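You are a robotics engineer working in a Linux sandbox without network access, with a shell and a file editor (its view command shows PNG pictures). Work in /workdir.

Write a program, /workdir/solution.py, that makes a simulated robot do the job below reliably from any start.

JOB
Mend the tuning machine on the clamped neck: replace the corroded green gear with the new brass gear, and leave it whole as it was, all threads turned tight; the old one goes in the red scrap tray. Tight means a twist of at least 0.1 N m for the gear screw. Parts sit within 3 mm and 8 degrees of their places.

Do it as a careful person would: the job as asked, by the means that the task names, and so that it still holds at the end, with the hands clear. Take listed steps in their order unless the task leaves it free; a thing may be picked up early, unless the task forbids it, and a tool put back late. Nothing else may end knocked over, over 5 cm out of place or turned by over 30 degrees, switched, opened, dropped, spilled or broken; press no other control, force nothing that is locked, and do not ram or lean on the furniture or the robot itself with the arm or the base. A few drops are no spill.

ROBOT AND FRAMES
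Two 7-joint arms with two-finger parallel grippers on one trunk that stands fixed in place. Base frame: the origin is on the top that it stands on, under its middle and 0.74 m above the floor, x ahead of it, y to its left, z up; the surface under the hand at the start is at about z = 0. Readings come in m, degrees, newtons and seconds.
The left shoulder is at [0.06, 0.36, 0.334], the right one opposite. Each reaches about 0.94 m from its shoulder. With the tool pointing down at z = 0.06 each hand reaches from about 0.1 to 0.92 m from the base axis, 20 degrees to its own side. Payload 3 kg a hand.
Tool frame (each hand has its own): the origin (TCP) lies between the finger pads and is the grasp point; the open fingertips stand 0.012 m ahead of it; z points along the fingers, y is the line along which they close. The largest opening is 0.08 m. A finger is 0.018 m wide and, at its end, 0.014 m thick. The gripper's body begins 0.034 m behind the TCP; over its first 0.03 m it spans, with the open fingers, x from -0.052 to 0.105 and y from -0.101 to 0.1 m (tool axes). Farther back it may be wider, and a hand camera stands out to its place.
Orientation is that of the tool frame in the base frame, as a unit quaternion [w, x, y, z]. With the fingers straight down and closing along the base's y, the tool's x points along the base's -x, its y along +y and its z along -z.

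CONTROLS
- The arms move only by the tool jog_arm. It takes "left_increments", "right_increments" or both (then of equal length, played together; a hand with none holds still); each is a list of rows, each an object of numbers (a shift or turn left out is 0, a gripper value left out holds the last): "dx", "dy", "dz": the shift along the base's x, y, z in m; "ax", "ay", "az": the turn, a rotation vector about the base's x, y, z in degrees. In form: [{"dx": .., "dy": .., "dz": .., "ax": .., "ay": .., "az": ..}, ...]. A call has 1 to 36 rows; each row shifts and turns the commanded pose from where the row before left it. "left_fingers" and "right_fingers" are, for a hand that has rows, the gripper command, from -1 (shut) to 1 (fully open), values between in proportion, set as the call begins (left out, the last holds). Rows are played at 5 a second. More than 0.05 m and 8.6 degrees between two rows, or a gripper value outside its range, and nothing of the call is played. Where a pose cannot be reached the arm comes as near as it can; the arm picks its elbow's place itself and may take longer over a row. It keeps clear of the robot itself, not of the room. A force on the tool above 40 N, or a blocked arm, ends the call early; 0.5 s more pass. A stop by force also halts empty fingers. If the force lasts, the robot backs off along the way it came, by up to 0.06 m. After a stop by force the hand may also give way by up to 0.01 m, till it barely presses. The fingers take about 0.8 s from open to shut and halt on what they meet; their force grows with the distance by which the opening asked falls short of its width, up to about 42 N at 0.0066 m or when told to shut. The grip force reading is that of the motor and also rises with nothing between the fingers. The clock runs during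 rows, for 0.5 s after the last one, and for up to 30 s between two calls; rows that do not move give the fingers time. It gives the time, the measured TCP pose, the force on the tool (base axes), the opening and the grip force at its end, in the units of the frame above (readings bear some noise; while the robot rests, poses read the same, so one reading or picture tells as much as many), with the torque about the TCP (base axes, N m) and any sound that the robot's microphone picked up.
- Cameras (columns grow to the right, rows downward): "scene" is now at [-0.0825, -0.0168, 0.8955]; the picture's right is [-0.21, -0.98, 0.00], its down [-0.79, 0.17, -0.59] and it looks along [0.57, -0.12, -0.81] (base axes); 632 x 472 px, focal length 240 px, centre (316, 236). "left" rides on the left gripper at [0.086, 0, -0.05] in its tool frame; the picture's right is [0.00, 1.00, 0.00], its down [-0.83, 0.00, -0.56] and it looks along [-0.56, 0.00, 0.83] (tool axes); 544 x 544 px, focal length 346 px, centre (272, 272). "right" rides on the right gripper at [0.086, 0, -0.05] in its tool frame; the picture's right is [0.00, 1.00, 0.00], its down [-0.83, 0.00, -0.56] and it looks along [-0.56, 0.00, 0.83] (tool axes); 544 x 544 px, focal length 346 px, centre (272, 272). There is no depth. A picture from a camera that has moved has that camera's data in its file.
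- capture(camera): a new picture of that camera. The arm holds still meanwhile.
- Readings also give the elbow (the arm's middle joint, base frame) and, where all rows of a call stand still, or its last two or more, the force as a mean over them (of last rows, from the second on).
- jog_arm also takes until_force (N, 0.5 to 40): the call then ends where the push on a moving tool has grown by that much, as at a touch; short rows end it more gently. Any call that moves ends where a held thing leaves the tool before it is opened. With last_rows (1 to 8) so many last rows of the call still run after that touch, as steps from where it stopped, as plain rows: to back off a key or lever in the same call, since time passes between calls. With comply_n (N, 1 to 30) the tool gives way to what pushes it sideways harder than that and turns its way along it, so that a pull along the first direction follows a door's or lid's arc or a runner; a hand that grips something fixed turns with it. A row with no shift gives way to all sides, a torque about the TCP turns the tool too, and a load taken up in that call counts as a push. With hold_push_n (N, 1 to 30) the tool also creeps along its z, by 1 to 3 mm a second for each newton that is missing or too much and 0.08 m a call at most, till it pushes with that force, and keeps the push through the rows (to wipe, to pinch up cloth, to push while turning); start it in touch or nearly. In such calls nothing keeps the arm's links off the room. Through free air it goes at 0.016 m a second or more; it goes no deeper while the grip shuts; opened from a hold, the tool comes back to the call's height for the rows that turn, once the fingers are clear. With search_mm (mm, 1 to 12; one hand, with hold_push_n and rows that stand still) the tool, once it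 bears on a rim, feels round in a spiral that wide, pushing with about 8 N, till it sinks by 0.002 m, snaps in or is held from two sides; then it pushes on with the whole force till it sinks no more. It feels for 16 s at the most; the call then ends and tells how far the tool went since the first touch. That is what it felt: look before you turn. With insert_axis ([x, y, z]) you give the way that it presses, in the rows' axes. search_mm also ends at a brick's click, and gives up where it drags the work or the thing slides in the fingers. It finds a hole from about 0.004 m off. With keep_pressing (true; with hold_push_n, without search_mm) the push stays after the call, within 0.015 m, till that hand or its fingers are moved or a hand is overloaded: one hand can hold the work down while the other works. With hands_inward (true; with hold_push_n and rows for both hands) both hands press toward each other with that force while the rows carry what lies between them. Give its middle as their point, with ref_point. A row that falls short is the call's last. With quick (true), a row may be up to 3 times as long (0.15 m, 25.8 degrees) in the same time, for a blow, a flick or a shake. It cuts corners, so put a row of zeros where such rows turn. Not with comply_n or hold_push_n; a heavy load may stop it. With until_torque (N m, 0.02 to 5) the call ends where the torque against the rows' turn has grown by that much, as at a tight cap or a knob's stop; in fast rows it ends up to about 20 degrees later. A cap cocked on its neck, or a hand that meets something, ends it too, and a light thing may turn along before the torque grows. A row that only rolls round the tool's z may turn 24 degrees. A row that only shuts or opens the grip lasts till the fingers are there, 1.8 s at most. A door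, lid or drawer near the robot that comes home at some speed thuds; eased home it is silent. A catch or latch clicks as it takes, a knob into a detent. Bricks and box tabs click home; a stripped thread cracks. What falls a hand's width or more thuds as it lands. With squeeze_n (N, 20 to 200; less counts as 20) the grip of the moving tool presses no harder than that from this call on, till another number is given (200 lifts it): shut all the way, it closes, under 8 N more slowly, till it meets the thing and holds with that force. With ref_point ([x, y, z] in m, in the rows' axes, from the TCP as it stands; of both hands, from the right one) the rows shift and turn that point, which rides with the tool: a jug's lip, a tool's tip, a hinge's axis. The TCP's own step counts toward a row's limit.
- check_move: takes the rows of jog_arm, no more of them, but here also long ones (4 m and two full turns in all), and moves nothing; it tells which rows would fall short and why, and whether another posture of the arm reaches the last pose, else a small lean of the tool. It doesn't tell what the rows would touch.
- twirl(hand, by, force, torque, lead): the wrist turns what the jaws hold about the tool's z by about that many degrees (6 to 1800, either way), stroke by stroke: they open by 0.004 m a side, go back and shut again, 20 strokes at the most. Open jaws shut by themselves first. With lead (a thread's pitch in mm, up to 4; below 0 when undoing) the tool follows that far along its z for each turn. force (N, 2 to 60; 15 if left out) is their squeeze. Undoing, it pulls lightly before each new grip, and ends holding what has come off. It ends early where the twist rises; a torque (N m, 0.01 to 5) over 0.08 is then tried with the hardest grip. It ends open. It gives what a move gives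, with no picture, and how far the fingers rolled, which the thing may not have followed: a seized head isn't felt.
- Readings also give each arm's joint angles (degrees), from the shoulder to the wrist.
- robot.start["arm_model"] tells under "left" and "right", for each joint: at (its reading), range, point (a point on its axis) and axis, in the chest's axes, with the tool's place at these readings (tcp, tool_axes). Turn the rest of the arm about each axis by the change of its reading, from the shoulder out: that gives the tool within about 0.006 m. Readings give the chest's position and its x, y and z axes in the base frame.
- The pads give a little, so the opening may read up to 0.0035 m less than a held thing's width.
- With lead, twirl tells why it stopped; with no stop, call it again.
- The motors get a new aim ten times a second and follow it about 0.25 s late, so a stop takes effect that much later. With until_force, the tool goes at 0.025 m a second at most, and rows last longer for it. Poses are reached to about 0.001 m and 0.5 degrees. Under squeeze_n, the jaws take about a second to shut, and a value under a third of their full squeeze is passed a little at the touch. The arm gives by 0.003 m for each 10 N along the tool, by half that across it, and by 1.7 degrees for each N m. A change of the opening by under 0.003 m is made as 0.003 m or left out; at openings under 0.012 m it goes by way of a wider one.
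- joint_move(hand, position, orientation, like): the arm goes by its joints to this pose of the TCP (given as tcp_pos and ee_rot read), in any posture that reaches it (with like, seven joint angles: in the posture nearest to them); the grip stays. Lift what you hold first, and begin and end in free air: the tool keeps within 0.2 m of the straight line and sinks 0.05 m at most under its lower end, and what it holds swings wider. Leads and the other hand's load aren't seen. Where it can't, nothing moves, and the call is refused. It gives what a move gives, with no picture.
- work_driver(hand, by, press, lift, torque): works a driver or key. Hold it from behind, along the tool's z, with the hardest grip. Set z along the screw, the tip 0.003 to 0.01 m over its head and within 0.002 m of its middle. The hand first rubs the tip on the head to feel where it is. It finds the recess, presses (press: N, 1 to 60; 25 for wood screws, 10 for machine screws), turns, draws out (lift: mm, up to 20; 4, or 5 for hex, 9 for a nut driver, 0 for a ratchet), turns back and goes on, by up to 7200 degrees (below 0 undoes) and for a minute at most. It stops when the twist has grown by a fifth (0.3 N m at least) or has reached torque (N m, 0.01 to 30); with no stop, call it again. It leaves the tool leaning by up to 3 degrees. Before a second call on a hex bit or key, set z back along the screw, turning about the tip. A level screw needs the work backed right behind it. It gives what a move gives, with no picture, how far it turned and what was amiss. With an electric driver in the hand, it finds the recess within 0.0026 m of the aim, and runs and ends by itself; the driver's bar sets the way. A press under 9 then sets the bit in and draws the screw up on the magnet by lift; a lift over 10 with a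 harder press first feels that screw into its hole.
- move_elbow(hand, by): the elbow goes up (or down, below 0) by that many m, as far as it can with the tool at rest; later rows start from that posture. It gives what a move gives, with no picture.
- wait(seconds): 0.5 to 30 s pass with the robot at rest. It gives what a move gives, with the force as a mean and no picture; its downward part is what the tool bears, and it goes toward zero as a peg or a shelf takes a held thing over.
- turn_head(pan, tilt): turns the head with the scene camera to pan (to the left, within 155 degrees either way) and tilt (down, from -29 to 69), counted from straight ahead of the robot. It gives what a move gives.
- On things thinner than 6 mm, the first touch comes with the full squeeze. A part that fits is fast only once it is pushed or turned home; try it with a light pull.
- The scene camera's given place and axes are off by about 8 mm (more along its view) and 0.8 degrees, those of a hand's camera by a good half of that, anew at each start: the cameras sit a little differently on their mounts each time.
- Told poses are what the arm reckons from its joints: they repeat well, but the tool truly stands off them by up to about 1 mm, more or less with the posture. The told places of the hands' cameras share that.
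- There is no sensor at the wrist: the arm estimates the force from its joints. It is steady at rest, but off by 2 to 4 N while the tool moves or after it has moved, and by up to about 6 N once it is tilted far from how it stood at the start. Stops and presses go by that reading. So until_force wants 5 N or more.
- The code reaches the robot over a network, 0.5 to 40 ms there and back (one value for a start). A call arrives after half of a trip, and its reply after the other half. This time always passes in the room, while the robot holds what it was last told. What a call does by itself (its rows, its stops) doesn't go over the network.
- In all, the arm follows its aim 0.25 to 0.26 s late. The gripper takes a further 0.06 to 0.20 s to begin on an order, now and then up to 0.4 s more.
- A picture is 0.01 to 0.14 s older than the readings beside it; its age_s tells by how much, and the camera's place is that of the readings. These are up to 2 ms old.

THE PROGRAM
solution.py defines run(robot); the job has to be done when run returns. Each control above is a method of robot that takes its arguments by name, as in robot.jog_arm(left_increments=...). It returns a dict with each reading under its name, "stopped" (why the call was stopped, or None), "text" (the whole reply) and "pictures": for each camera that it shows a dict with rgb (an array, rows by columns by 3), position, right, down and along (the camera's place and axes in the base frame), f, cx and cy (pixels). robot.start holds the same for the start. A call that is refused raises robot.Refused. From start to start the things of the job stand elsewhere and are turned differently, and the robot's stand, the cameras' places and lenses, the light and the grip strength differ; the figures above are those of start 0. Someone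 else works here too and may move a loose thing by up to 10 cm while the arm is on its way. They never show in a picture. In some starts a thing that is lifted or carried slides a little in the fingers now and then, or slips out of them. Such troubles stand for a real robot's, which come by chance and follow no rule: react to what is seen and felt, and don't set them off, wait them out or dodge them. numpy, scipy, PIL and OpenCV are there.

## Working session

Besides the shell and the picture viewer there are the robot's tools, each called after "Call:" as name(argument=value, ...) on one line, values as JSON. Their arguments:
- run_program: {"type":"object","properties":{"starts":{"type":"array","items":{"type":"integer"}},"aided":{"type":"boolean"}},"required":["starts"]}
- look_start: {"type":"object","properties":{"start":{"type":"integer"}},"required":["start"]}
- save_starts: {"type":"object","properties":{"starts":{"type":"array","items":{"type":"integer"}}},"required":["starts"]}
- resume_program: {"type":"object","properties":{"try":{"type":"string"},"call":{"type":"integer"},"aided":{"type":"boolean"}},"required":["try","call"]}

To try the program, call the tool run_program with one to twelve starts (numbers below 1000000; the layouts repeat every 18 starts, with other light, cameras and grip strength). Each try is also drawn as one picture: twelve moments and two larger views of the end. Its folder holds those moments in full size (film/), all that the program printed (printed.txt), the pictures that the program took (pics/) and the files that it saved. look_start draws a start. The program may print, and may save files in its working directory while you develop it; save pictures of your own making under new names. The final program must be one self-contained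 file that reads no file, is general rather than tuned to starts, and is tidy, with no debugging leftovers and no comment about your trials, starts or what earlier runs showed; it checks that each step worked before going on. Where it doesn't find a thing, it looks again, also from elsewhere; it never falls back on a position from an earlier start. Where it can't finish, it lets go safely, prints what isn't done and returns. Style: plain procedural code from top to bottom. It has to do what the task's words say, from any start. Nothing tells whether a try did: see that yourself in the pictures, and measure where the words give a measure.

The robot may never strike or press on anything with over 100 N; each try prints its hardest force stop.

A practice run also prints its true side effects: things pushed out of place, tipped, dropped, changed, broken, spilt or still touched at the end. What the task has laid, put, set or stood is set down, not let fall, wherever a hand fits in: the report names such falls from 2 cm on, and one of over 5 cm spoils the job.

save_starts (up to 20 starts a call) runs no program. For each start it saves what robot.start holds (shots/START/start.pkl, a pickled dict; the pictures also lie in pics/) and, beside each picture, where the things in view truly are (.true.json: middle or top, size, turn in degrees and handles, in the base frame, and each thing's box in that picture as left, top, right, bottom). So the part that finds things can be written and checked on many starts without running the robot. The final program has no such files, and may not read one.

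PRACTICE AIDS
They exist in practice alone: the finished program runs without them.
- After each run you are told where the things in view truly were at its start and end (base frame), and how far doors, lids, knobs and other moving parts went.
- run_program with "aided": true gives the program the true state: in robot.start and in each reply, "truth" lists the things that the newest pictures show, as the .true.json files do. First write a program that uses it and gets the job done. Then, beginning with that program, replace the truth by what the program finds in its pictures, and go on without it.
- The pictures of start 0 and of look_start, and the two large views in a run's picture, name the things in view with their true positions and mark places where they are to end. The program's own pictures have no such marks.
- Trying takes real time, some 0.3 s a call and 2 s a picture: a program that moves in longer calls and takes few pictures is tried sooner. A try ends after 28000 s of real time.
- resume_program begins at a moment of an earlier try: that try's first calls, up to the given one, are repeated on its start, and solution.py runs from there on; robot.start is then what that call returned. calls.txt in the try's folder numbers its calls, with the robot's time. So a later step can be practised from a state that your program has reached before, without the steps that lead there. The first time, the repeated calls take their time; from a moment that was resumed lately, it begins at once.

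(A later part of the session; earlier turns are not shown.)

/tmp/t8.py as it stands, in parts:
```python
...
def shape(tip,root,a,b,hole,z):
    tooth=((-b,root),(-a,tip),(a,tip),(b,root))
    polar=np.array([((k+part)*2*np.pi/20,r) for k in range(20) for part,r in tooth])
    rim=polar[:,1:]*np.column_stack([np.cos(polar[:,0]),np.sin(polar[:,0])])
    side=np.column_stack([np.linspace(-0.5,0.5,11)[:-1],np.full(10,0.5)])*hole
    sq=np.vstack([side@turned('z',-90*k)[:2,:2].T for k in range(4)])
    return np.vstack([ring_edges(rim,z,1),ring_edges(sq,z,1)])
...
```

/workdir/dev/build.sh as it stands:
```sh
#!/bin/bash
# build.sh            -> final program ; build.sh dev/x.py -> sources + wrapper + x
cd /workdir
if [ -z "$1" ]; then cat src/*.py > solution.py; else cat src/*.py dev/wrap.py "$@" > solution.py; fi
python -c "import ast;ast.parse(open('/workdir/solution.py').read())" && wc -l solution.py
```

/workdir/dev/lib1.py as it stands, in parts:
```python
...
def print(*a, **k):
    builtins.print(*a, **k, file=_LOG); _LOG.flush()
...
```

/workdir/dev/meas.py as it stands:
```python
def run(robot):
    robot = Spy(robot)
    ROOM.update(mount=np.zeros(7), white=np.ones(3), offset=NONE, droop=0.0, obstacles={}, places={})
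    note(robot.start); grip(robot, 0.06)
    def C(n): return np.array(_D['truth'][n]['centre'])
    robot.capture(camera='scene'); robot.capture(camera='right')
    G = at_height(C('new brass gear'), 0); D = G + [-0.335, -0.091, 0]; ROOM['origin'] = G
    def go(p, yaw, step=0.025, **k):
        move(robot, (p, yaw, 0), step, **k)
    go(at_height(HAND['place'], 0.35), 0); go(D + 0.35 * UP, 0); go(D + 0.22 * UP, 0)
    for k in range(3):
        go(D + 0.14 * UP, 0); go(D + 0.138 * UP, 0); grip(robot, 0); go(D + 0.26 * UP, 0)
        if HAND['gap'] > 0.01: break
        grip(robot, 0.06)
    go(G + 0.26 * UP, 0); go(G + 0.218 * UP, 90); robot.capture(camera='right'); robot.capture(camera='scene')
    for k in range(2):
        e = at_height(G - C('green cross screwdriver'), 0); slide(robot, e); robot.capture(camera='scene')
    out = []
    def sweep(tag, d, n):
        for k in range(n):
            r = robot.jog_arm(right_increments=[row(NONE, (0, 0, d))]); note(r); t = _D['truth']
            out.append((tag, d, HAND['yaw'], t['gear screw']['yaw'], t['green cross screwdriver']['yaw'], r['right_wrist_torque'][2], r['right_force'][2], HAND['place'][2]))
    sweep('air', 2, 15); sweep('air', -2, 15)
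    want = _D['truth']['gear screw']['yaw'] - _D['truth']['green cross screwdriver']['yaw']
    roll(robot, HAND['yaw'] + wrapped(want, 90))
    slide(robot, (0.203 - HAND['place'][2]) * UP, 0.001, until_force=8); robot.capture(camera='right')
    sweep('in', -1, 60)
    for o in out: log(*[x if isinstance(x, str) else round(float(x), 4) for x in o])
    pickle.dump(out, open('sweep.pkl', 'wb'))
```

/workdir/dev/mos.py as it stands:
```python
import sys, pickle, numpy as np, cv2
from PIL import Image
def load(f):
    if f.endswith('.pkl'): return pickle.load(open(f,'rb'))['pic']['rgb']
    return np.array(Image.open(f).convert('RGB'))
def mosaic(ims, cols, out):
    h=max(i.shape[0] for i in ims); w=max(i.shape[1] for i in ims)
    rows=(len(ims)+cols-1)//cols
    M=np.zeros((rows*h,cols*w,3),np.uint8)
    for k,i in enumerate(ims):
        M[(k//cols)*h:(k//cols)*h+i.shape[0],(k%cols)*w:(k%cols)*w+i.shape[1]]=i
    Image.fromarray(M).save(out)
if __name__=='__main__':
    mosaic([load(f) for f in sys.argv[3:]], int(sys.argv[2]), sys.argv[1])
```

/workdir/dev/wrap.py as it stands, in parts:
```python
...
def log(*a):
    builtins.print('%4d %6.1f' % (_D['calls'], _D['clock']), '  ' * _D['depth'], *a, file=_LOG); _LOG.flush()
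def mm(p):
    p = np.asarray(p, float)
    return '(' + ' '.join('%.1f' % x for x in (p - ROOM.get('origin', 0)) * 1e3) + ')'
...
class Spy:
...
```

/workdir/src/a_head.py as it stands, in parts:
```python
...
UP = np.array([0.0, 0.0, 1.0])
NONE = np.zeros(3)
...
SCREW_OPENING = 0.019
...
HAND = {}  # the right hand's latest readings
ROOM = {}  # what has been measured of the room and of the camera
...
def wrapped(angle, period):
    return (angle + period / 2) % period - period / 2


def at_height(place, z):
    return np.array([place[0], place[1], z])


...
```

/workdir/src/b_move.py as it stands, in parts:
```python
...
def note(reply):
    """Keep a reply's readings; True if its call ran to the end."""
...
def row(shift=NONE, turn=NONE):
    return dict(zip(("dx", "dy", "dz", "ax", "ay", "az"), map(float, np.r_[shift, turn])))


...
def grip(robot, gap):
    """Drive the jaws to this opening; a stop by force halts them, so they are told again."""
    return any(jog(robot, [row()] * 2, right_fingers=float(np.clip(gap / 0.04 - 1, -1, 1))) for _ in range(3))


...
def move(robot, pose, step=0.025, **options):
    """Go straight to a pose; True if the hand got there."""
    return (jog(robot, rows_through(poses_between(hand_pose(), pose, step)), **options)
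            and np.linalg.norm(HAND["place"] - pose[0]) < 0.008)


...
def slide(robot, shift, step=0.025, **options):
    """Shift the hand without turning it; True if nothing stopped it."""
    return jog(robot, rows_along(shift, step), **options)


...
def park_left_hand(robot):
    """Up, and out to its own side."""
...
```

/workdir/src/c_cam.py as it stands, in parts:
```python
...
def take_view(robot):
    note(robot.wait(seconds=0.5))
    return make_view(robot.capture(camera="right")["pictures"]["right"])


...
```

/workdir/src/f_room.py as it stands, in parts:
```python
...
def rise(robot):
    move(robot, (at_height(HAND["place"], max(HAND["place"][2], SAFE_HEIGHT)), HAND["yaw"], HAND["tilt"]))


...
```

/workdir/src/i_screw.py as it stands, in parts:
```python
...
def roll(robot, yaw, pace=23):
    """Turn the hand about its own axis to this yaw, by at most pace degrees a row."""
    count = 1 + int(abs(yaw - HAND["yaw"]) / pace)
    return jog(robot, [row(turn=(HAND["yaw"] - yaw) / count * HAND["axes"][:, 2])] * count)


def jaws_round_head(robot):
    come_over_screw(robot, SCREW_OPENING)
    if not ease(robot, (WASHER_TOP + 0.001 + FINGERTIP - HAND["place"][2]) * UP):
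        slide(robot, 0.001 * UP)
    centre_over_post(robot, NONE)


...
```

```bash
cd /workdir && python - <<'E'
import pickle,numpy as np,glob,re
o=pickle.load(open('runs/024_start26/sweep.pkl','rb'))
for tag in ('air','in'):
    t=np.array([x[5] for x in o if x[0]==tag]); print(tag,np.round(t,2).tolist())
    r=t-np.polyval(np.polyfit(np.arange(len(t)),t,1),np.arange(len(t))); print(r.std(),[round(np.corrcoef(r[:-k],r[k:])[0,1],2) for k in (1,2,3,5)])
print([(round(x[2],1),x[3],x[4]) for x in o if x[0]=='in'][::4])
rows=[]
for f in sorted(glob.glob('runs/02[012]_start*/log.txt')):
    L=open(f).read().split('\n')
    g=[float(l.split()[-1]) for l in L if 'GRIP' in l]
    ys=[float(l.split()[-2]) for l in L if 'TRUE gear screw' in l]
    if any('< tighten_screw' in l for l in L): rows.append((g[0] if g else 0,f[5:-8],ys[-5:],ys[0]))
for r in sorted(rows): print(r)
E
```

```text
air [0.07, 0.04, -0.02, -0.09, 0.14, -0.1, 0.01, 0.05, 0.05, -0.04, -0.06, -0.04, -0.06, -0.05, 0.02, -0.12, 0.12, 0.15, -0.09, -0.05, -0.04, 0.08, -0.09, 0.04, -0.06, 0.04, -0.12, -0.04, -0.04, -0.17]
0.07566059424948461 [np.float64(-0.26), np.float64(-0.05), np.float64(-0.01), np.float64(-0.18)]
in [0.05, 0.01, 0.04, 0.01, 0.13, 0.07, 0.05, 0.15, 0.08, 0.22, 0.28, 0.19, 0.22, 0.14, 0.12, 0.21, 0.32, 0.2, 0.07, 0.09, 0.06, 0.08, 0.05, 0.24, 0.25, 0.16, 0.11, 0.21, 0.24, 0.16, 0.05, 0.14, 0.15, 0.3, 0.24, 0.18, 0.21, 0.26, 0.32, 0.23, 0.29, 0.37, 0.27, 0.28, 0.31, 0.23, 0.25, 0.22, 0.38, 0.22, 0.28, 0.22, 0.19, 0.4, 0.39, 0.37, 0.31, 0.25, 0.37, 0.31]
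0.07136292956669421 [np.float64(0.32), np.float64(0.0), np.float64(-0.07), np.float64(0.13)]
[(np.float64(124.9), 126.0, -55.0), (np.float64(120.9), 126.0, -59.0), (np.float64(116.9), 123.0, -63.0), (np.float64(113.0), 119.0, -67.0), (np.float64(109.0), 115.0, -71.0), (np.float64(105.0), 111.0, -75.0), (np.float64(100.9), 107.0, -79.0), (np.float64(96.8), 103.0, -83.0), (np.float64(92.8), 99.0, -87.0), (np.float64(88.8), 95.0, -91.0), (np.float64(84.8), 91.0, -95.0), (np.float64(80.8), 87.0, -99.0), (np.float64(76.9), 83.0, -103.0), (np.float64(73.0), 79.0, -107.0), (np.float64(68.7), 75.0, -111.0)]
(0, '020_start2', [53.0, 53.0, 123.0, 96.0, 85.0], 117.0)
(0, '020_start3', [59.0, 59.0, 121.0, 85.0, 70.0], 126.0)
(0, '020_start4', [100.0, 100.0, 111.0, 87.0, 75.0], 135.0)
(0, '020_start5', [119.0, 119.0, 128.0, 87.0, 73.0], 134.0)
(0, '021_start0', [119.0, 119.0, 145.0, 95.0, 79.0], 134.0)
(0, '021_start1', [74.0, 74.0, 143.0, 106.0, 94.0], 120.0)
(0, '021_start11', [86.0, 86.0, 160.0, 107.0, 91.0], 130.0)
(0, '021_start12', [114.0, 114.0, 155.0, 130.0, 117.0], 129.0)
(0, '021_start13', [72.0, 72.0, 22.0, -13.0, -25.0], 132.0)
(0, '021_start14', [121.0, 121.0, 161.0, 132.0, 119.0], 135.0)
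(0, '021_start15', [131.0, 131.0, 153.0, 130.0, 118.0], 132.0)
(0, '021_start8', [102.0, 102.0, 143.0, 115.0, 103.0], 117.0)
(0, '021_start9', [134.0, 134.0, 162.0, 145.0, 128.0], 134.0)
(20.8, '022_start6', [99.0, 99.0, 123.0, 98.0, 86.0], 118.0)
(21.2, '022_start26', [119.0, 119.0, 158.0, 142.0, 126.0], 134.0)
(23.6, '022_start29', [80.0, 80.0, 158.0, 134.0, 121.0], 125.0)
(24.2, '022_start28', [54.0, 54.0, 34.0, 8.0, -5.0], 134.0)
(26.3, '022_start16', [116.0, 116.0, 135.0, 99.0, 85.0], 127.0)
(33.1, '022_start7', [120.0, 120.0, 135.0, 100.0, 87.0], 135.0)
(36.6, '022_start10', [47.0, 47.0, 28.0, -20.0, -35.0], 127.0)
(37.1, '022_start25', [115.0, 115.0, 125.0, 83.0, 69.0], 130.0)
(38.0, '022_start20', [62.0, 62.0, 133.0, 85.0, 71.0], 127.0)
(38.1, '022_start18', [123.0, 123.0, 133.0, 93.0, 80.0], 135.0)
(43.3, '022_start17', [130.0, 130.0, 159.0, 106.0, 91.0], 131.0)
```

```bash
cd /workdir && python - <<'E'
s=open('dev/meas.py').read()
i=s.index("    sweep('air', 2, 15)")
s=s[:i]+'''    def saw(tag, back, fwd, n):
        for k in range(n):
            r = robot.jog_arm(right_increments=[row(NONE, (0, 0, back)), row(), row(NONE, (0, 0, -fwd))]); note(r); t = _D['truth']
            w = robot.wait(seconds=0.5)
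            if k % 10 == 0: robot.capture(camera='right')
            out.append((tag, back - fwd, HAND['yaw'], t['gear screw']['yaw'], t['green cross screwdriver']['yaw'], r['right_wrist_torque'][2], w['right_wrist_torque'][2], r['right_force'][2], HAND['place'][2]))
    want = _D['truth']['gear screw']['yaw'] - _D['truth']['green cross screwdriver']['yaw']
    y0 = HAND['yaw'] + wrapped(want, 90); y0 += 90 * (y0 < 100)
    roll(robot, y0)
    saw('air', 2, 2.3, 150)
    roll(robot, y0)
    slide(robot, (0.203 - HAND['place'][2]) * UP, 0.001, until_force=8); robot.capture(camera='right')
    saw('in', 2, 2.2, 220); saw('in', 1, 2, 130)
    for o in out: log(*[x if isinstance(x, str) else round(float(x), 4) for x in o])
    pickle.dump(out, open('sweep.pkl', 'wb'))
'''
open('dev/meas2.py','w').write(s)
E
dev/build.sh dev/meas2.py
```

```text
1324 solution.py
```

Call:
resume_program(try="022_start26", call=9999, aided=true)

```text
refused: call: 1 to 471 in that try
```

Call:
resume_program(try="022_start26", call=471, aided=true)

```text
start 26: the program ran to its end; ended at 1760 s after 1072 calls; force stops 0; side effects: tm driver is still touched; picture: runs/027_start26/film.png
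truly, at the start (base frame, m): new brass gear middle [0.54, -0.189, 0.004], turned -133.0 degrees; thick gear washer middle [0.629, -0.105, 0.072], turned 180.0 degrees; gear screw middle [0.629, -0.105, 0.071], turned -180.0 degrees; corroded green gear middle [0.629, -0.105, 0.066], turned 180.0 degrees; tray top [0.501, 0.005, 0.004], turned 54.0 degrees; leaflet middle [0.411, -0.388, 0.133], turned -171.0 degrees; green cross screwdriver middle [0.294, -0.196, 0.082], turned -180.0 degrees; red scrap tray middle [0.501, 0.005, 0.011], turned 54.0 degrees
truly, at the end (base frame, m): new brass gear middle [0.629, -0.105, 0.066], turned 175.0 degrees; thick gear washer middle [0.629, -0.106, 0.072], turned 141.0 degrees; gear screw middle [0.629, -0.105, 0.071], turned 41.0 degrees; corroded green gear middle [0.5, 0.004, 0.008], turned 75.0 degrees; tray top [0.501, 0.005, 0.004], turned 54.0 degrees; green cross screwdriver middle [0.629, -0.105, 0.152], turned 132.0 degrees; red scrap tray middle [0.501, 0.005, 0.011], turned 54.0 degrees; leaflet middle [0.411, -0.388, 0.133], turned -171.0 degrees
```

```bash
cd /workdir && grep -E "STOP|SHORT" runs/027_start26/log.txt | head; python - <<'E'
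import pickle,numpy as np
o=pickle.load(open('runs/027_start26/sweep.pkl','rb'))
A=np.array([x[1:] for x in o if x[0]=='air']); print('air',A[:,4].mean().round(3),A[:,5].mean().round(3),A[:,4].std().round(3),np.corrcoef(A[1:,4],A[:-1,4])[0,1].round(2))
I=np.array([x[1:] for x in o if x[0]=='in'])
for k in range(0,len(I),15):
    b=I[k:k+15]; print(k,'hand %.1f screw %.1f driver %.1f  tq %.3f  after wait %.3f  Fz %.1f'%tuple(b[:,1:7].mean(0)))
E
```

```text
 336  994.9  STOP stopped in row 15 (right hand): the force on the tool changed by as much as was asked; the commanded pose now lies on the row's line, as far along as  (0.8 0.9 208.5) [-0.5, -1.6, -0.3] 0.025
air -0.021 -0.023 0.073 -0.02
0 hand 124.4 screw 126.9 driver -55.7  tq -0.033  after wait -0.023  Fz -0.5
15 hand 121.3 screw 126.7 driver -58.7  tq 0.015  after wait 0.009  Fz -0.9
30 hand 118.4 screw 124.0 driver -61.7  tq 0.035  after wait 0.009  Fz -0.6
45 hand 115.4 screw 121.1 driver -64.7  tq 0.061  after wait 0.041  Fz -0.7
60 hand 112.4 screw 118.1 driver -67.6  tq 0.109  after wait 0.105  Fz -0.6
75 hand 109.4 screw 115.1 driver -70.7  tq 0.083  after wait 0.061  Fz -0.6
90 hand 106.4 screw 112.1 driver -73.6  tq 0.095  after wait 0.083  Fz -0.7
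105 hand 103.4 screw 109.2 driver -76.5  tq 0.148  after wait 0.101  Fz -0.4
120 hand 100.4 screw 106.3 driver -79.6  tq 0.141  after wait 0.112  Fz -0.2
135 hand 97.5 screw 103.3 driver -82.5  tq 0.110  after wait 0.099  Fz -0.5
150 hand 94.4 screw 100.3 driver -85.5  tq 0.154  after wait 0.132  Fz -0.8
165 hand 91.5 screw 97.4 driver -88.5  tq 0.132  after wait 0.111  Fz -0.9
180 hand 88.5 screw 94.4 driver -91.4  tq 0.108  after wait 0.103  Fz -1.0
195 hand 85.5 screw 91.5 driver -94.3  tq 0.198  after wait 0.176  Fz -1.4
210 hand 81.8 screw 87.7 driver -98.2  tq 0.209  after wait 0.133  Fz -0.7
225 hand 69.2 screw 75.0 driver -111.0  tq 0.339  after wait 0.149  Fz -0.7
240 hand 54.3 screw 60.2 driver -125.7  tq 0.339  after wait 0.206  Fz -0.5
255 hand 39.3 screw 46.0 driver -140.3  tq 0.386  after wait 0.273  Fz -0.6
270 hand 24.0 screw 41.0 driver -155.9  tq -0.026  after wait -0.033  Fz 2.6
285 hand 8.8 screw 41.0 driver -171.0  tq -0.009  after wait -0.010  Fz 2.1
300 hand -6.2 screw 41.0 driver 150.0  tq -0.026  after wait -0.025  Fz 2.6
315 hand -21.1 screw 41.0 driver 159.0  tq -0.011  after wait -0.011  Fz 2.2
330 hand -36.2 screw 41.0 driver 144.0  tq -0.021  after wait -0.019  Fz 2.0
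345 hand -46.1 screw 41.0 driver 134.0  tq -0.074  after wait -0.058  Fz -0.3
```

```bash
cd /workdir && cat > dev/pull.py <<'E'
def run(robot):
    robot = Spy(robot)
    ROOM.update(pickle.load(open('/workdir/runs/022_start6/room.pkl', 'rb'))); HAND['part'] = None
    note(robot.start)
    def tq(tag):
        r = _D['last']; log(tag, 'z %.2f' % (HAND['place'][2] * 1e3), 'F', r['right_force'], r['right_grasp_force'], r['right_finger_gap'])
    for yaw in (70, 115, 25):
        jaws_round_head(robot); roll(robot, yaw); tq('open'); grip(robot, 0); tq('shut')
        for k in range(14):
            robot.jog_arm(right_increments=[row(0.001 * UP)]); tq('pull %d' % k)
            if _D['last']['right_finger_gap'] < 0.005: break
        note(_D['last']); grip(robot, SCREW_OPENING); slide(robot, 0.02 * UP)
E
dev/build.sh dev/pull.py
```

```text
1299 solution.py
```

Call:
resume_program(try="022_start6", call=436, aided=true)

```text
start 6: the program ran to its end; ended at 620 s after 69 calls; force stops 0; side effects: none; picture: runs/028_start6/film.png
truly, at the start (base frame, m): new brass gear middle [0.505, -0.35, 0.004], turned -76.0 degrees; thick gear washer middle [0.579, -0.255, 0.072], turned 180.0 degrees; gear screw middle [0.579, -0.255, 0.071], turned -180.0 degrees; corroded green gear middle [0.579, -0.255, 0.066], turned 180.0 degrees; tray top [0.502, -0.21, 0.004], turned -56.0 degrees; leaflet middle [0.349, -0.589, 0.133], turned 174.0 degrees; green cross screwdriver middle [0.244, -0.346, 0.082], turned -180.0 degrees; red scrap tray middle [0.502, -0.21, 0.011], turned -56.0 degrees
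truly, at the end (base frame, m): new brass gear middle [0.579, -0.255, 0.066], turned 87.0 degrees; thick gear washer middle [0.579, -0.255, 0.072], turned 169.0 degrees; gear screw middle [0.579, -0.255, 0.071], turned 98.0 degrees; corroded green gear middle [0.486, -0.205, 0.008], turned 90.0 degrees; tray top [0.502, -0.211, 0.004], turned -56.0 degrees; red scrap tray middle [0.502, -0.211, 0.011], turned -56.0 degrees; green cross screwdriver middle [0.244, -0.346, 0.082], turned -180.0 degrees; leaflet middle [0.349, -0.589, 0.133], turned 174.0 degrees
```

```bash
cd /workdir && cut -c1-150 runs/028_start6/log.txt
```

```text
  10  569.5  open z 87.10 F [0.2, -1.9, 1.1] 0.0 0.019
  11  570.6  GRIP 20.9
  11  570.6  shut z 87.20 F [-0.3, -1.8, 1.5] 20.9 0.0092
  12  572.1  pull 0 z 87.20 F [0.2, -2.0, 1.2] 20.5 0.0092
  13  572.8  pull 1 z 87.20 F [1.0, -1.6, -1.8] 21.2 0.0092
  14  573.5  pull 2 z 87.20 F [1.1, -1.6, -4.5] 21.2 0.0092
  15  574.2  pull 3 z 87.20 F [1.5, -1.8, -7.7] 21.2 0.0092
  16  575.1  STOP stopped in row 1 (right hand): the held thing left the tool; the commanded pose is now the measured one (0.4 0.4 92.8) [-0.8, -1.8, 
  16  575.1  pull 4 z 87.20 F [-0.8, -1.8, -0.2] 16.9 0.0
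  37  591.8  open z 87.30 F [1.1, -0.9, 0.9] 0.1 0.019
  38  592.9  shut z 87.20 F [0.2, -1.3, 1.6] 21.3 0.0092
  39  593.6  pull 0 z 87.20 F [1.4, -1.4, 0.5] 21.2 0.0092
  40  594.3  pull 1 z 87.20 F [1.1, -1.3, -3.1] 21.1 0.0092
  41  595.0  pull 2 z 87.20 F [1.8, -1.0, -6.0] 21.0 0.0092
  42  595.7  pull 3 z 87.20 F [2.2, -1.1, -8.2] 20.9 0.0092
  43  596.8  STOP stopped in row 1 (right hand): the held thing left the tool; the commanded pose is now the measured one (-0.3 0.4 92.7) [-1.1, -2.1,
  43  596.8  pull 4 z 87.20 F [-1.1, -2.1, 0.2] 15.9 0.0
  61  611.9  open z 86.60 F [-0.5, -1.0, 1.1] 0.0 0.019
  62  613.2  shut z 86.90 F [0.4, 0.6, 1.6] 21.5 0.0092
  63  614.7  pull 0 z 86.90 F [1.6, -0.2, -1.2] 20.6 0.0092
  64  615.4  pull 1 z 86.90 F [1.7, -0.3, -3.6] 21.1 0.0092
  65  616.1  pull 2 z 86.90 F [2.5, -0.2, -7.7] 20.6 0.0092
  66  616.8  pull 3 z 86.90 F [-0.4, -0.9, -6.3] 21.0 0.0092
  67  617.6  STOP stopped in row 1 (right hand): the held thing left the tool; the commanded pose is now the measured one (0.6 -0.2 93.2) [-0.5, -2.9,
  67  617.6  pull 4 z 86.90 F [-0.5, -2.9, -0.3] 16.2 0.0
```

```bash
cd /workdir && grep -l "left the tool" runs/*/log.txt runs/*/printed.txt 2>/dev/null | tr '\n' ' '; echo; grep -H "left the tool" runs/0{17,18,19,20,21,22}*/log.txt | cut -c1-160; python - <<'E'
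import json,glob
for s in (0,1,6,9):
    t=json.load(open(glob.glob(f'/workdir/shots/{s}/pics/*scene.true.json')[0]))
    for x in (t if isinstance(t,list) else t['things']):
        if 'driver' in x['name'] or (s==0): print(s,x)
E
cat dev/e9.py; cat dev/off.py
```

```text
runs/012_start1/log.txt runs/015_start1/log.txt runs/015_start14/log.txt runs/015_start3/log.txt runs/015_start5/log.txt runs/016_start20/log.txt runs/019_start1/log.txt runs/021_start8/log.txt runs/028_start6/log.txt runs/004_start1/printed.txt runs/009_start19/printed.txt runs/009_start20/printed.txt runs/009_start22/printed.txt runs/009_start4/printed.txt runs/009_start5/printed.txt runs/012_start1/printed.txt 
runs/019_start1/log.txt: 277  328.4      STOP stopped in row 13 (right hand): the held thing left the tool; the commanded pose is now the measured one (-130.2 9
runs/019_start1/log.txt: 295  350.4      STOP stopped in row 3 (right hand): the held thing left the tool; the commanded pose is now the measured one (-110.6 85
runs/021_start8/log.txt: 284  364.4      STOP stopped in row 1 (right hand): the held thing left the tool; the commanded pose is now the measured one (-207.2 18
runs/021_start8/log.txt: 303  390.1      STOP stopped in row 6 (right hand): the held thing left the tool; the commanded pose is now the measured one (-214.7 19
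0 {'name': 'new brass gear', 'centre': [0.551, -0.192, 0.004], 'size': [0.028, 0.028, 0.008], 'yaw': -3.0, 'tilt': 0, 'foot_top_z': [0.0, 0.008]}
0 {'name': 'thick gear washer', 'centre': [0.629, -0.205, 0.072], 'size': [0.018, 0.017, 0.004], 'yaw': 180.0, 'tilt': 0, 'foot_top_z': [0.07, 0.074]}
0 {'name': 'gear screw', 'centre': [0.629, -0.205, 0.071], 'size': [0.011, 0.011, 0.013], 'yaw': -180.0, 'tilt': 0, 'foot_top_z': [0.065, 0.078]}
0 {'name': 'corroded green gear', 'centre': [0.629, -0.205, 0.066], 'size': [0.028, 0.028, 0.008], 'yaw': 180.0, 'tilt': 0, 'foot_top_z': [0.062, 0.07]}
0 {'name': 'tray', 'top': [0.401, -0.208, 0.004], 'size': [0.094, 0.074], 'yaw': -172.0}
0 {'name': 'green cross screwdriver', 'centre': [0.294, -0.296, 0.082], 'size': [0.029, 0.025, 0.155], 'yaw': -180.0, 'tilt': 1, 'foot_top_z': [0.004, 0.159], 'box': [363, 254, 374, 272]}
0 {'name': 'leaflet', 'centre': [0.409, -0.5, 0.133], 'size': [0.42, 0.193, 0.265], 'yaw': -173.0, 'tilt': 0, 'foot_top_z': [0.0, 0.265], 'box': [359, 195, 474, 281]}
0 {'name': 'red scrap tray', 'centre': [0.401, -0.208, 0.011], 'size': [0.1, 0.08, 0.022], 'yaw': -172.0, 'tilt': 0, 'foot_top_z': [0.0, 0.022], 'box': [323, 243, 349, 270]}
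1 {'name': 'green cross screwdriver', 'centre': [0.294, -0.196, 0.082], 'size': [0.029, 0.025, 0.155], 'yaw': 180.0, 'tilt': 1, 'foot_top_z': [0.004, 0.159], 'box': [343, 262, 352, 280]}
6 {'name': 'green cross screwdriver', 'centre': [0.244, -0.346, 0.082], 'size': [0.029, 0.025, 0.155], 'yaw': -180.0, 'tilt': 1, 'foot_top_z': [0.004, 0.159], 'box': [363, 277, 375, 298]}
9 {'name': 'green cross screwdriver', 'centre': [0.294, -0.146, 0.082], 'size': [0.029, 0.025, 0.155], 'yaw': -180.0, 'tilt': 1, 'foot_top_z': [0.004, 0.159], 'box': [384, 271, 399, 291]}
def run(robot):
    note(robot.start); N=('gear screw',)
    G=np.array([0.6287,-0.1055,0]); D=np.array([0.294,-0.196,0])
    move(robot,G+[0,0,0.22],0,gap=0.06); move(robot,D+[0,0,0.22],0)
    for k in range(3):
        move(robot,D+[0,0,0.14],0,gap=0.06); fine(robot,D+[0,0,0.138],0)
        grip(robot,0,n=6)
        try:
            move(robot,D+[0,0,0.24],0,step=0.025); break
        except RuntimeError: 
            snap(robot); tell('driver'); grip(robot,0.06); move(robot,D+[0,0,0.22],0)
    move(robot,G+[0,0,0.24],0); move(robot,G+[0,0,0.218],0); snap(robot,'t0'); tell('screw')
    for tq in (0.12,0.16,0.2,0.3,0.45,0.6,0.9):
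        r=note(robot.work_driver(hand='right',by=360,press=10 if tq<0.4 else 25,lift=4,torque=tq)); print(tq); short(r,'screw'); print(angles())
        move(robot,G+[0,0,0.218],quiet=True); snap(robot); tell('screw')
import sys,glob,pickle,json,time,os
sys.path.insert(0,'/workdir/dev')
from mos import load, mosaic
import numpy as np
np.set_printoptions(precision=4, suppress=True, linewidth=170)
for _f in sorted(glob.glob('/workdir/src/*.py')): exec(compile(open(_f).read(),_f,'exec'))
def reset(): ROOM.clear(); ROOM.update(mount=np.zeros(7),white=np.ones(3,np.float32),offset=np.zeros(3),obstacles={},places={},droop=0.0009)
reset()
def V(f):
    d=pickle.load(open(f,'rb')); HAND.update(gap=d.get('gap') or 0.08,place=np.array(d['pose'][0])+ROOM['offset']); v=make_view(d['pic']); v['truth']=d.get('truth'); return v
def R(run,name='room'):
    reset(); ROOM.update(pickle.load(open(f'/workdir/runs/{run}/{name}.pkl','rb')))
def W(run,k): return V(f'/workdir/runs/{run}/v{k:03d}.pkl')
def T(v,name):
    for t in v['truth'] or []:
        if name in t['name']: return t
STARTS=(0,3,6,8,9,11,12,13,15,16,2,10)
def overlay(v,items,centre,half=50,zoom=4,gain=1.3):
    q=np.round(project(v,centre)).astype(int); pad=np.pad(np.clip(v['rgb']*gain,0,255).astype(np.uint8),((300,300),(300,300),(0,0)))
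    q=np.clip(q,-200,700)
    im=cv2.resize(pad[300+q[1]-half:300+q[1]+half,300+q[0]-half:300+q[0]+half],None,fx=zoom,fy=zoom,interpolation=cv2.INTER_CUBIC)
    for (shape,pose),col in zip(items,[(255,0,0),(0,255,255),(255,0,255),(0,0,255)]):
        P=pose[0]+shape[:,:3]@pose[1].T; s=camera(v)[0]-P; a=(s*(shape[:,6:9]@pose[1].T)).sum(1)>0; b=(s*(shape[:,9:12]@pose[1].T)).sum(1)>0
        for p in project(v,P[np.where(shape[:,12]>0,a!=b,a|b)]): cv2.circle(im,tuple(np.round((p-q+half+0.5)*zoom-0.5).astype(int).tolist()),1,col,-1)
    return im
```

```bash
cd /workdir && cut -c1-230 runs/012_start1/printed.txt | head -40; echo; for s in 19 20 22 4 5; do echo == $s; grep -n -i -E "left the tool" runs/009_start$s/printed.txt | cut -c1-200; done; cat dev/e10.py | head -60
```

```text
Traceback (most recent call last):
  File "solution.py", line 84, in run
    grip(robot,0); move(robot,D+[0,0,0.24],0,step=0.025); move(robot,G+[0,0,0.24],0); move(robot,G+[0,0,0.218],0); snap(robot); tell('screw')
                   ~~~~^^^^^^^^^^^^^^^^^^^^^^^^^^^^^^^^^
  File "solution.py", line 37, in move
    if 'until_force' not in kw: raise RuntimeError(r['text'])
                                ^^^^^^^^^^^^^^^^^^^^^^^^^^^^^
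RuntimeError: clock: 404.6
left_tcp_pos: [0.4503, 0.3501, 0.3496]
left_ee_rot: [0.0, 0.0, 1.0, 0.0]
left_force: [2.3, -2.5, 2.0]
left_wrist_torque: [0.41, 0.08, 0.06]
left_finger_gap: 0.0799
left_grasp_force: 0.0
left_joint angles: [9.9, -28.9, -7.7, 144.6, -4.1, 64.1, 5.0]
left_elbow: [-0.0181, 0.385, 0.65]
right_tcp_pos: [0.2932, -0.1969, 0.2226]
right_ee_rot: [0.0, -0.001, 1.0, 0.001]
right_force: [-0.3, -0.3, 1.0]
right_wrist_torque: [0.1, -0.01, -0.08]
right_finger_gap: 0.0
right_grasp_force: 22.7
right_joint angles: [0.2, -49.6, 42.0, 170.8, 37.7, 56.7, 7.4]
right_elbow: [-0.1409, -0.3052, 0.585]
right joints allow a turn about the tool's z of: [130.0, -290.0]
chest position: [-0.0, -0.0001, 0.3341]
chest axes: [[1.0, 0.0, 0.0], [0.0, 1.0, 0.0], [0.0, 0.0, 1.0]]
head pan, tilt: [-10.2, 54.5]
stopped in row 5 (right hand): the held thing left the tool; the commanded pose is now the measured one

== 19
12:stopped stopped in row 3 (right hand): the held thing left the tool; the commanded pose is now the measured one
== 20
2:stopped stopped in row 4 (right hand): the held thing left the tool; the commanded pose is now the measured one
== 22
15:stopped stopped in row 8 (right hand): the held thing left the tool; the commanded pose is now the measured one
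== 4
2:stopped stopped in row 4 (right hand): the held thing left the tool; the commanded pose is now the measured one
== 5
31:stopped stopped in row 8 (right hand): the held thing left the tool; the commanded pose is now the measured one
def roll(robot, deg, n=1, **kw):
    y0=angles()[0]
    r = note(robot.jog_arm(right_increments=[row((0,0,0),(0,0,deg/n))]*n, **kw))
    t = truth('gear screw')
    print('roll', deg, kw, 'went %.1f'%(angles()[0]-y0), 'yaw %.1f'%angles()[0], 'Tz', r['right_wrist_torque'][2], 'screw', t and t['yaw'], 'gap', r['right_finger_gap'], r['right_grasp_force'], r['right_force'], r['stopped'] and r['stopped'][:70])
    return r
def run(robot):
    note(robot.start); N=('gear screw',)
    park_left(robot); snap(robot,h='scene')
    G=np.array(truth('corroded green gear')['centre']); G[2]=0
    p=pose()[0]; move(robot,[p[0],p[1]+0.1,0.35],0); move(robot,G+[0,0,0.3],0); move(robot,G+[0,0,0.12],90,gap=0.02); snap(robot)
    P=G+[0,0,0.0872]
    move(robot,P,90); fine(robot,P,90); snap(robot)
    for T in (0.02,0.04,0.06,0.08,0.1):
        roll(robot,-30,10,until_torque=T); move(robot,P,90,quiet=True)
    for f in (5,8,11,14,17,20,25,40):
        r=note(robot.twirl(hand='right',by=-30,force=f,lead=-1)); print('force',f); short(r,*N)
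        move(robot,P,90,quiet=True,gap=0.02); fine(robot,P,90); snap(robot)
        if abs(abs(truth('gear screw')['yaw'])-180)>8: break
    for T in (0.04,0.06,0.08,0.1,0.12,0.14,0.16,0.18,0.2,0.25):
        grip(robot,0,n=5); roll(robot,-45,15,until_torque=T); grip(robot,0.02); move(robot,P,90,quiet=True); fine(robot,P,90)
    for k in range(2):
        grip(robot,0,n=5); roll(robot,-45,15); grip(robot,0.02); move(robot,P,90,quiet=True); fine(robot,P,90)
    for T in (0.06,0.08,0.1,0.12,0.14,0.16,0.18):
        grip(robot,0,n=5); roll(robot,-45,15,until_torque=T); grip(robot,0.02); move(robot,P,90,quiet=True); fine(robot,P,90)
    move(robot,G+[0,0,0.15],90)
```

```bash
cd /workdir && cut -c1-420 runs/013_start1/printed.txt | head -40; python - <<'E'
import cv2,glob,numpy as np
fs=sorted(glob.glob('runs/027_start26/pics/*_right.png')); print(fs[:8])
f2=sorted(glob.glob('runs/013_start1/pics/*_right.png')); print(f2)
f3=sorted(glob.glob('runs/012_start1/film/*')); print(f3[-1])
im=[cv2.imread(f) for f in (fs[1],fs[2],fs[-20])]
a=cv2.imread(f3[-1]); a=cv2.resize(a,(544*a.shape[1]//a.shape[0],544))
cv2.imwrite('/tmp/m.png',np.hstack(im)); cv2.imwrite('/tmp/m2.png',a)
E
```

```text
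['runs/027_start26/pics/1019_right.png', 'runs/027_start26/pics/1040_right.png', 'runs/027_start26/pics/1062_right.png', 'runs/027_start26/pics/1083_right.png', 'runs/027_start26/pics/1105_right.png', 'runs/027_start26/pics/1126_right.png', 'runs/027_start26/pics/1147_right.png', 'runs/027_start26/pics/1169_right.png']
['runs/013_start1/pics/178_right.png', 'runs/013_start1/pics/182_right.png', 'runs/013_start1/pics/185_right.png', 'runs/013_start1/pics/189_right.png', 'runs/013_start1/pics/192_right.png', 'runs/013_start1/pics/196_right.png', 'runs/013_start1/pics/200_right.png', 'runs/013_start1/pics/204_right.png']
runs/012_start1/film/11_405s.png
```

View /tmp/m.png

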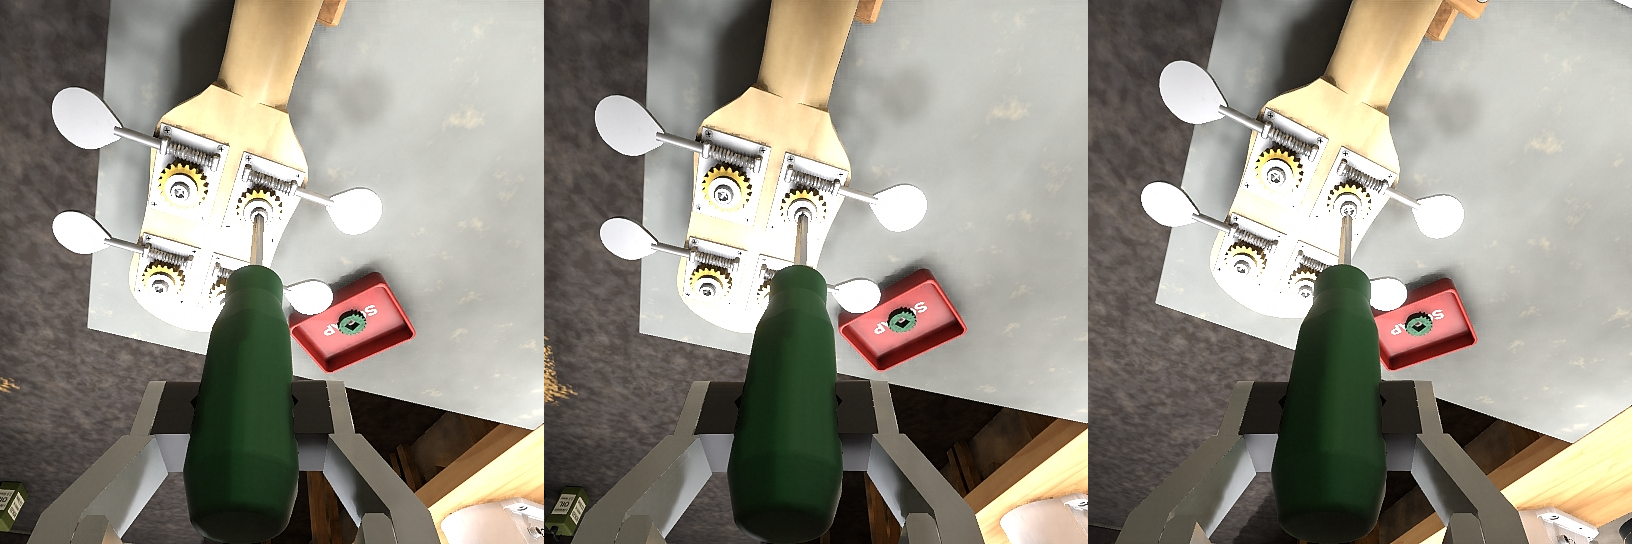

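View /tmp/m2.png

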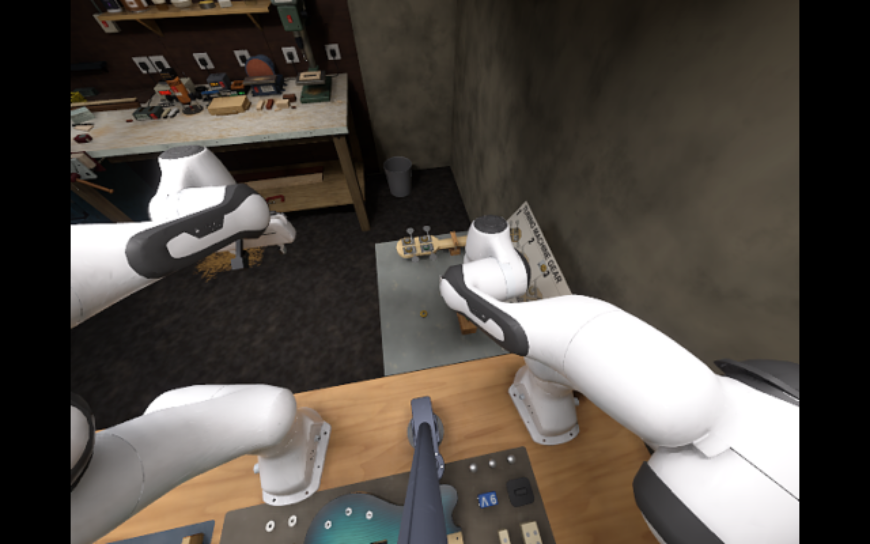

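```bash
cd /workdir && cat > dev/drv0.py <<'E'
def run(robot):
    robot = Spy(robot)
    ROOM.update(mount=np.zeros(7), white=np.ones(3), offset=NONE, droop=0.0, obstacles={}, places={})
    note(robot.start); park_left_hand(robot); grip(robot, 0.05); rise(robot)
    def C(n): return np.array(_D['truth'][n]['centre'])
    N = 'green cross screwdriver'
    move(robot, (np.array([0.42, -0.17, 0.36]), 0, 30)); take_view(robot)
    G = at_height(C('corroded green gear'), 0); D = at_height(C(N), 0); ROOM['origin'] = G
    def go(p, yaw, step=0.025, **k): return move(robot, (p, yaw, 0), step, **k)
    def state(tag):
        take_view(robot); t = _D['truth'][N]; log(tag, 'in hand', np.round((C(N) - HAND['place']) @ HAND['axes'] * 1e3, 1), 'room', mm(C(N)), 'yaw', t['yaw'], 'tilt', t['tilt'], 'gap', HAND['gap'], t['foot_top_z'])
        return HAND['gap'] > 0.015
    go(D + 0.35 * UP, 0)
    for k in range(4):
        P = at_height(C(N), 0)
        go(P + 0.2 * UP, 0); go(P + 0.138 * UP, 0, 0.01); grip(robot, 0); state('gripped')
        ok = slide(robot, 0.05 * UP, 0.004, until_force=12) and go(D + 0.24 * UP, 0) and go(G + 0.24 * UP, 70) and go(G + 0.225 * UP, 70)
        if state('over G') and ok:
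            for j in range(6): roll(robot, 30); roll(robot, 110)
            ok = state('worked') and go(G + 0.24 * UP, 70) and go(D + 0.24 * UP, 0) and go(D + 0.19 * UP, 0)
        if not (state('over D') and ok):
            robot.wait(seconds=2); robot.capture(camera='scene'); state('LOST')
            if _D['truth'][N]['tilt'] > 10: return
            grip(robot, 0.05); go(D + 0.24 * UP, 0); continue
        off = C(N) - HAND['place']; slide(robot, at_height(D - HAND['place'] - off * 2.4, 0))
        slide(robot, -0.065 * UP, 0.003, until_force=6); state('in'); grip(robot, 0.05); slide(robot, 0.06 * UP); state('left')
        if _D['truth'][N]['tilt'] > 10: return
E
dev/build.sh dev/drv0.py
```

```text
1314 solution.py
```

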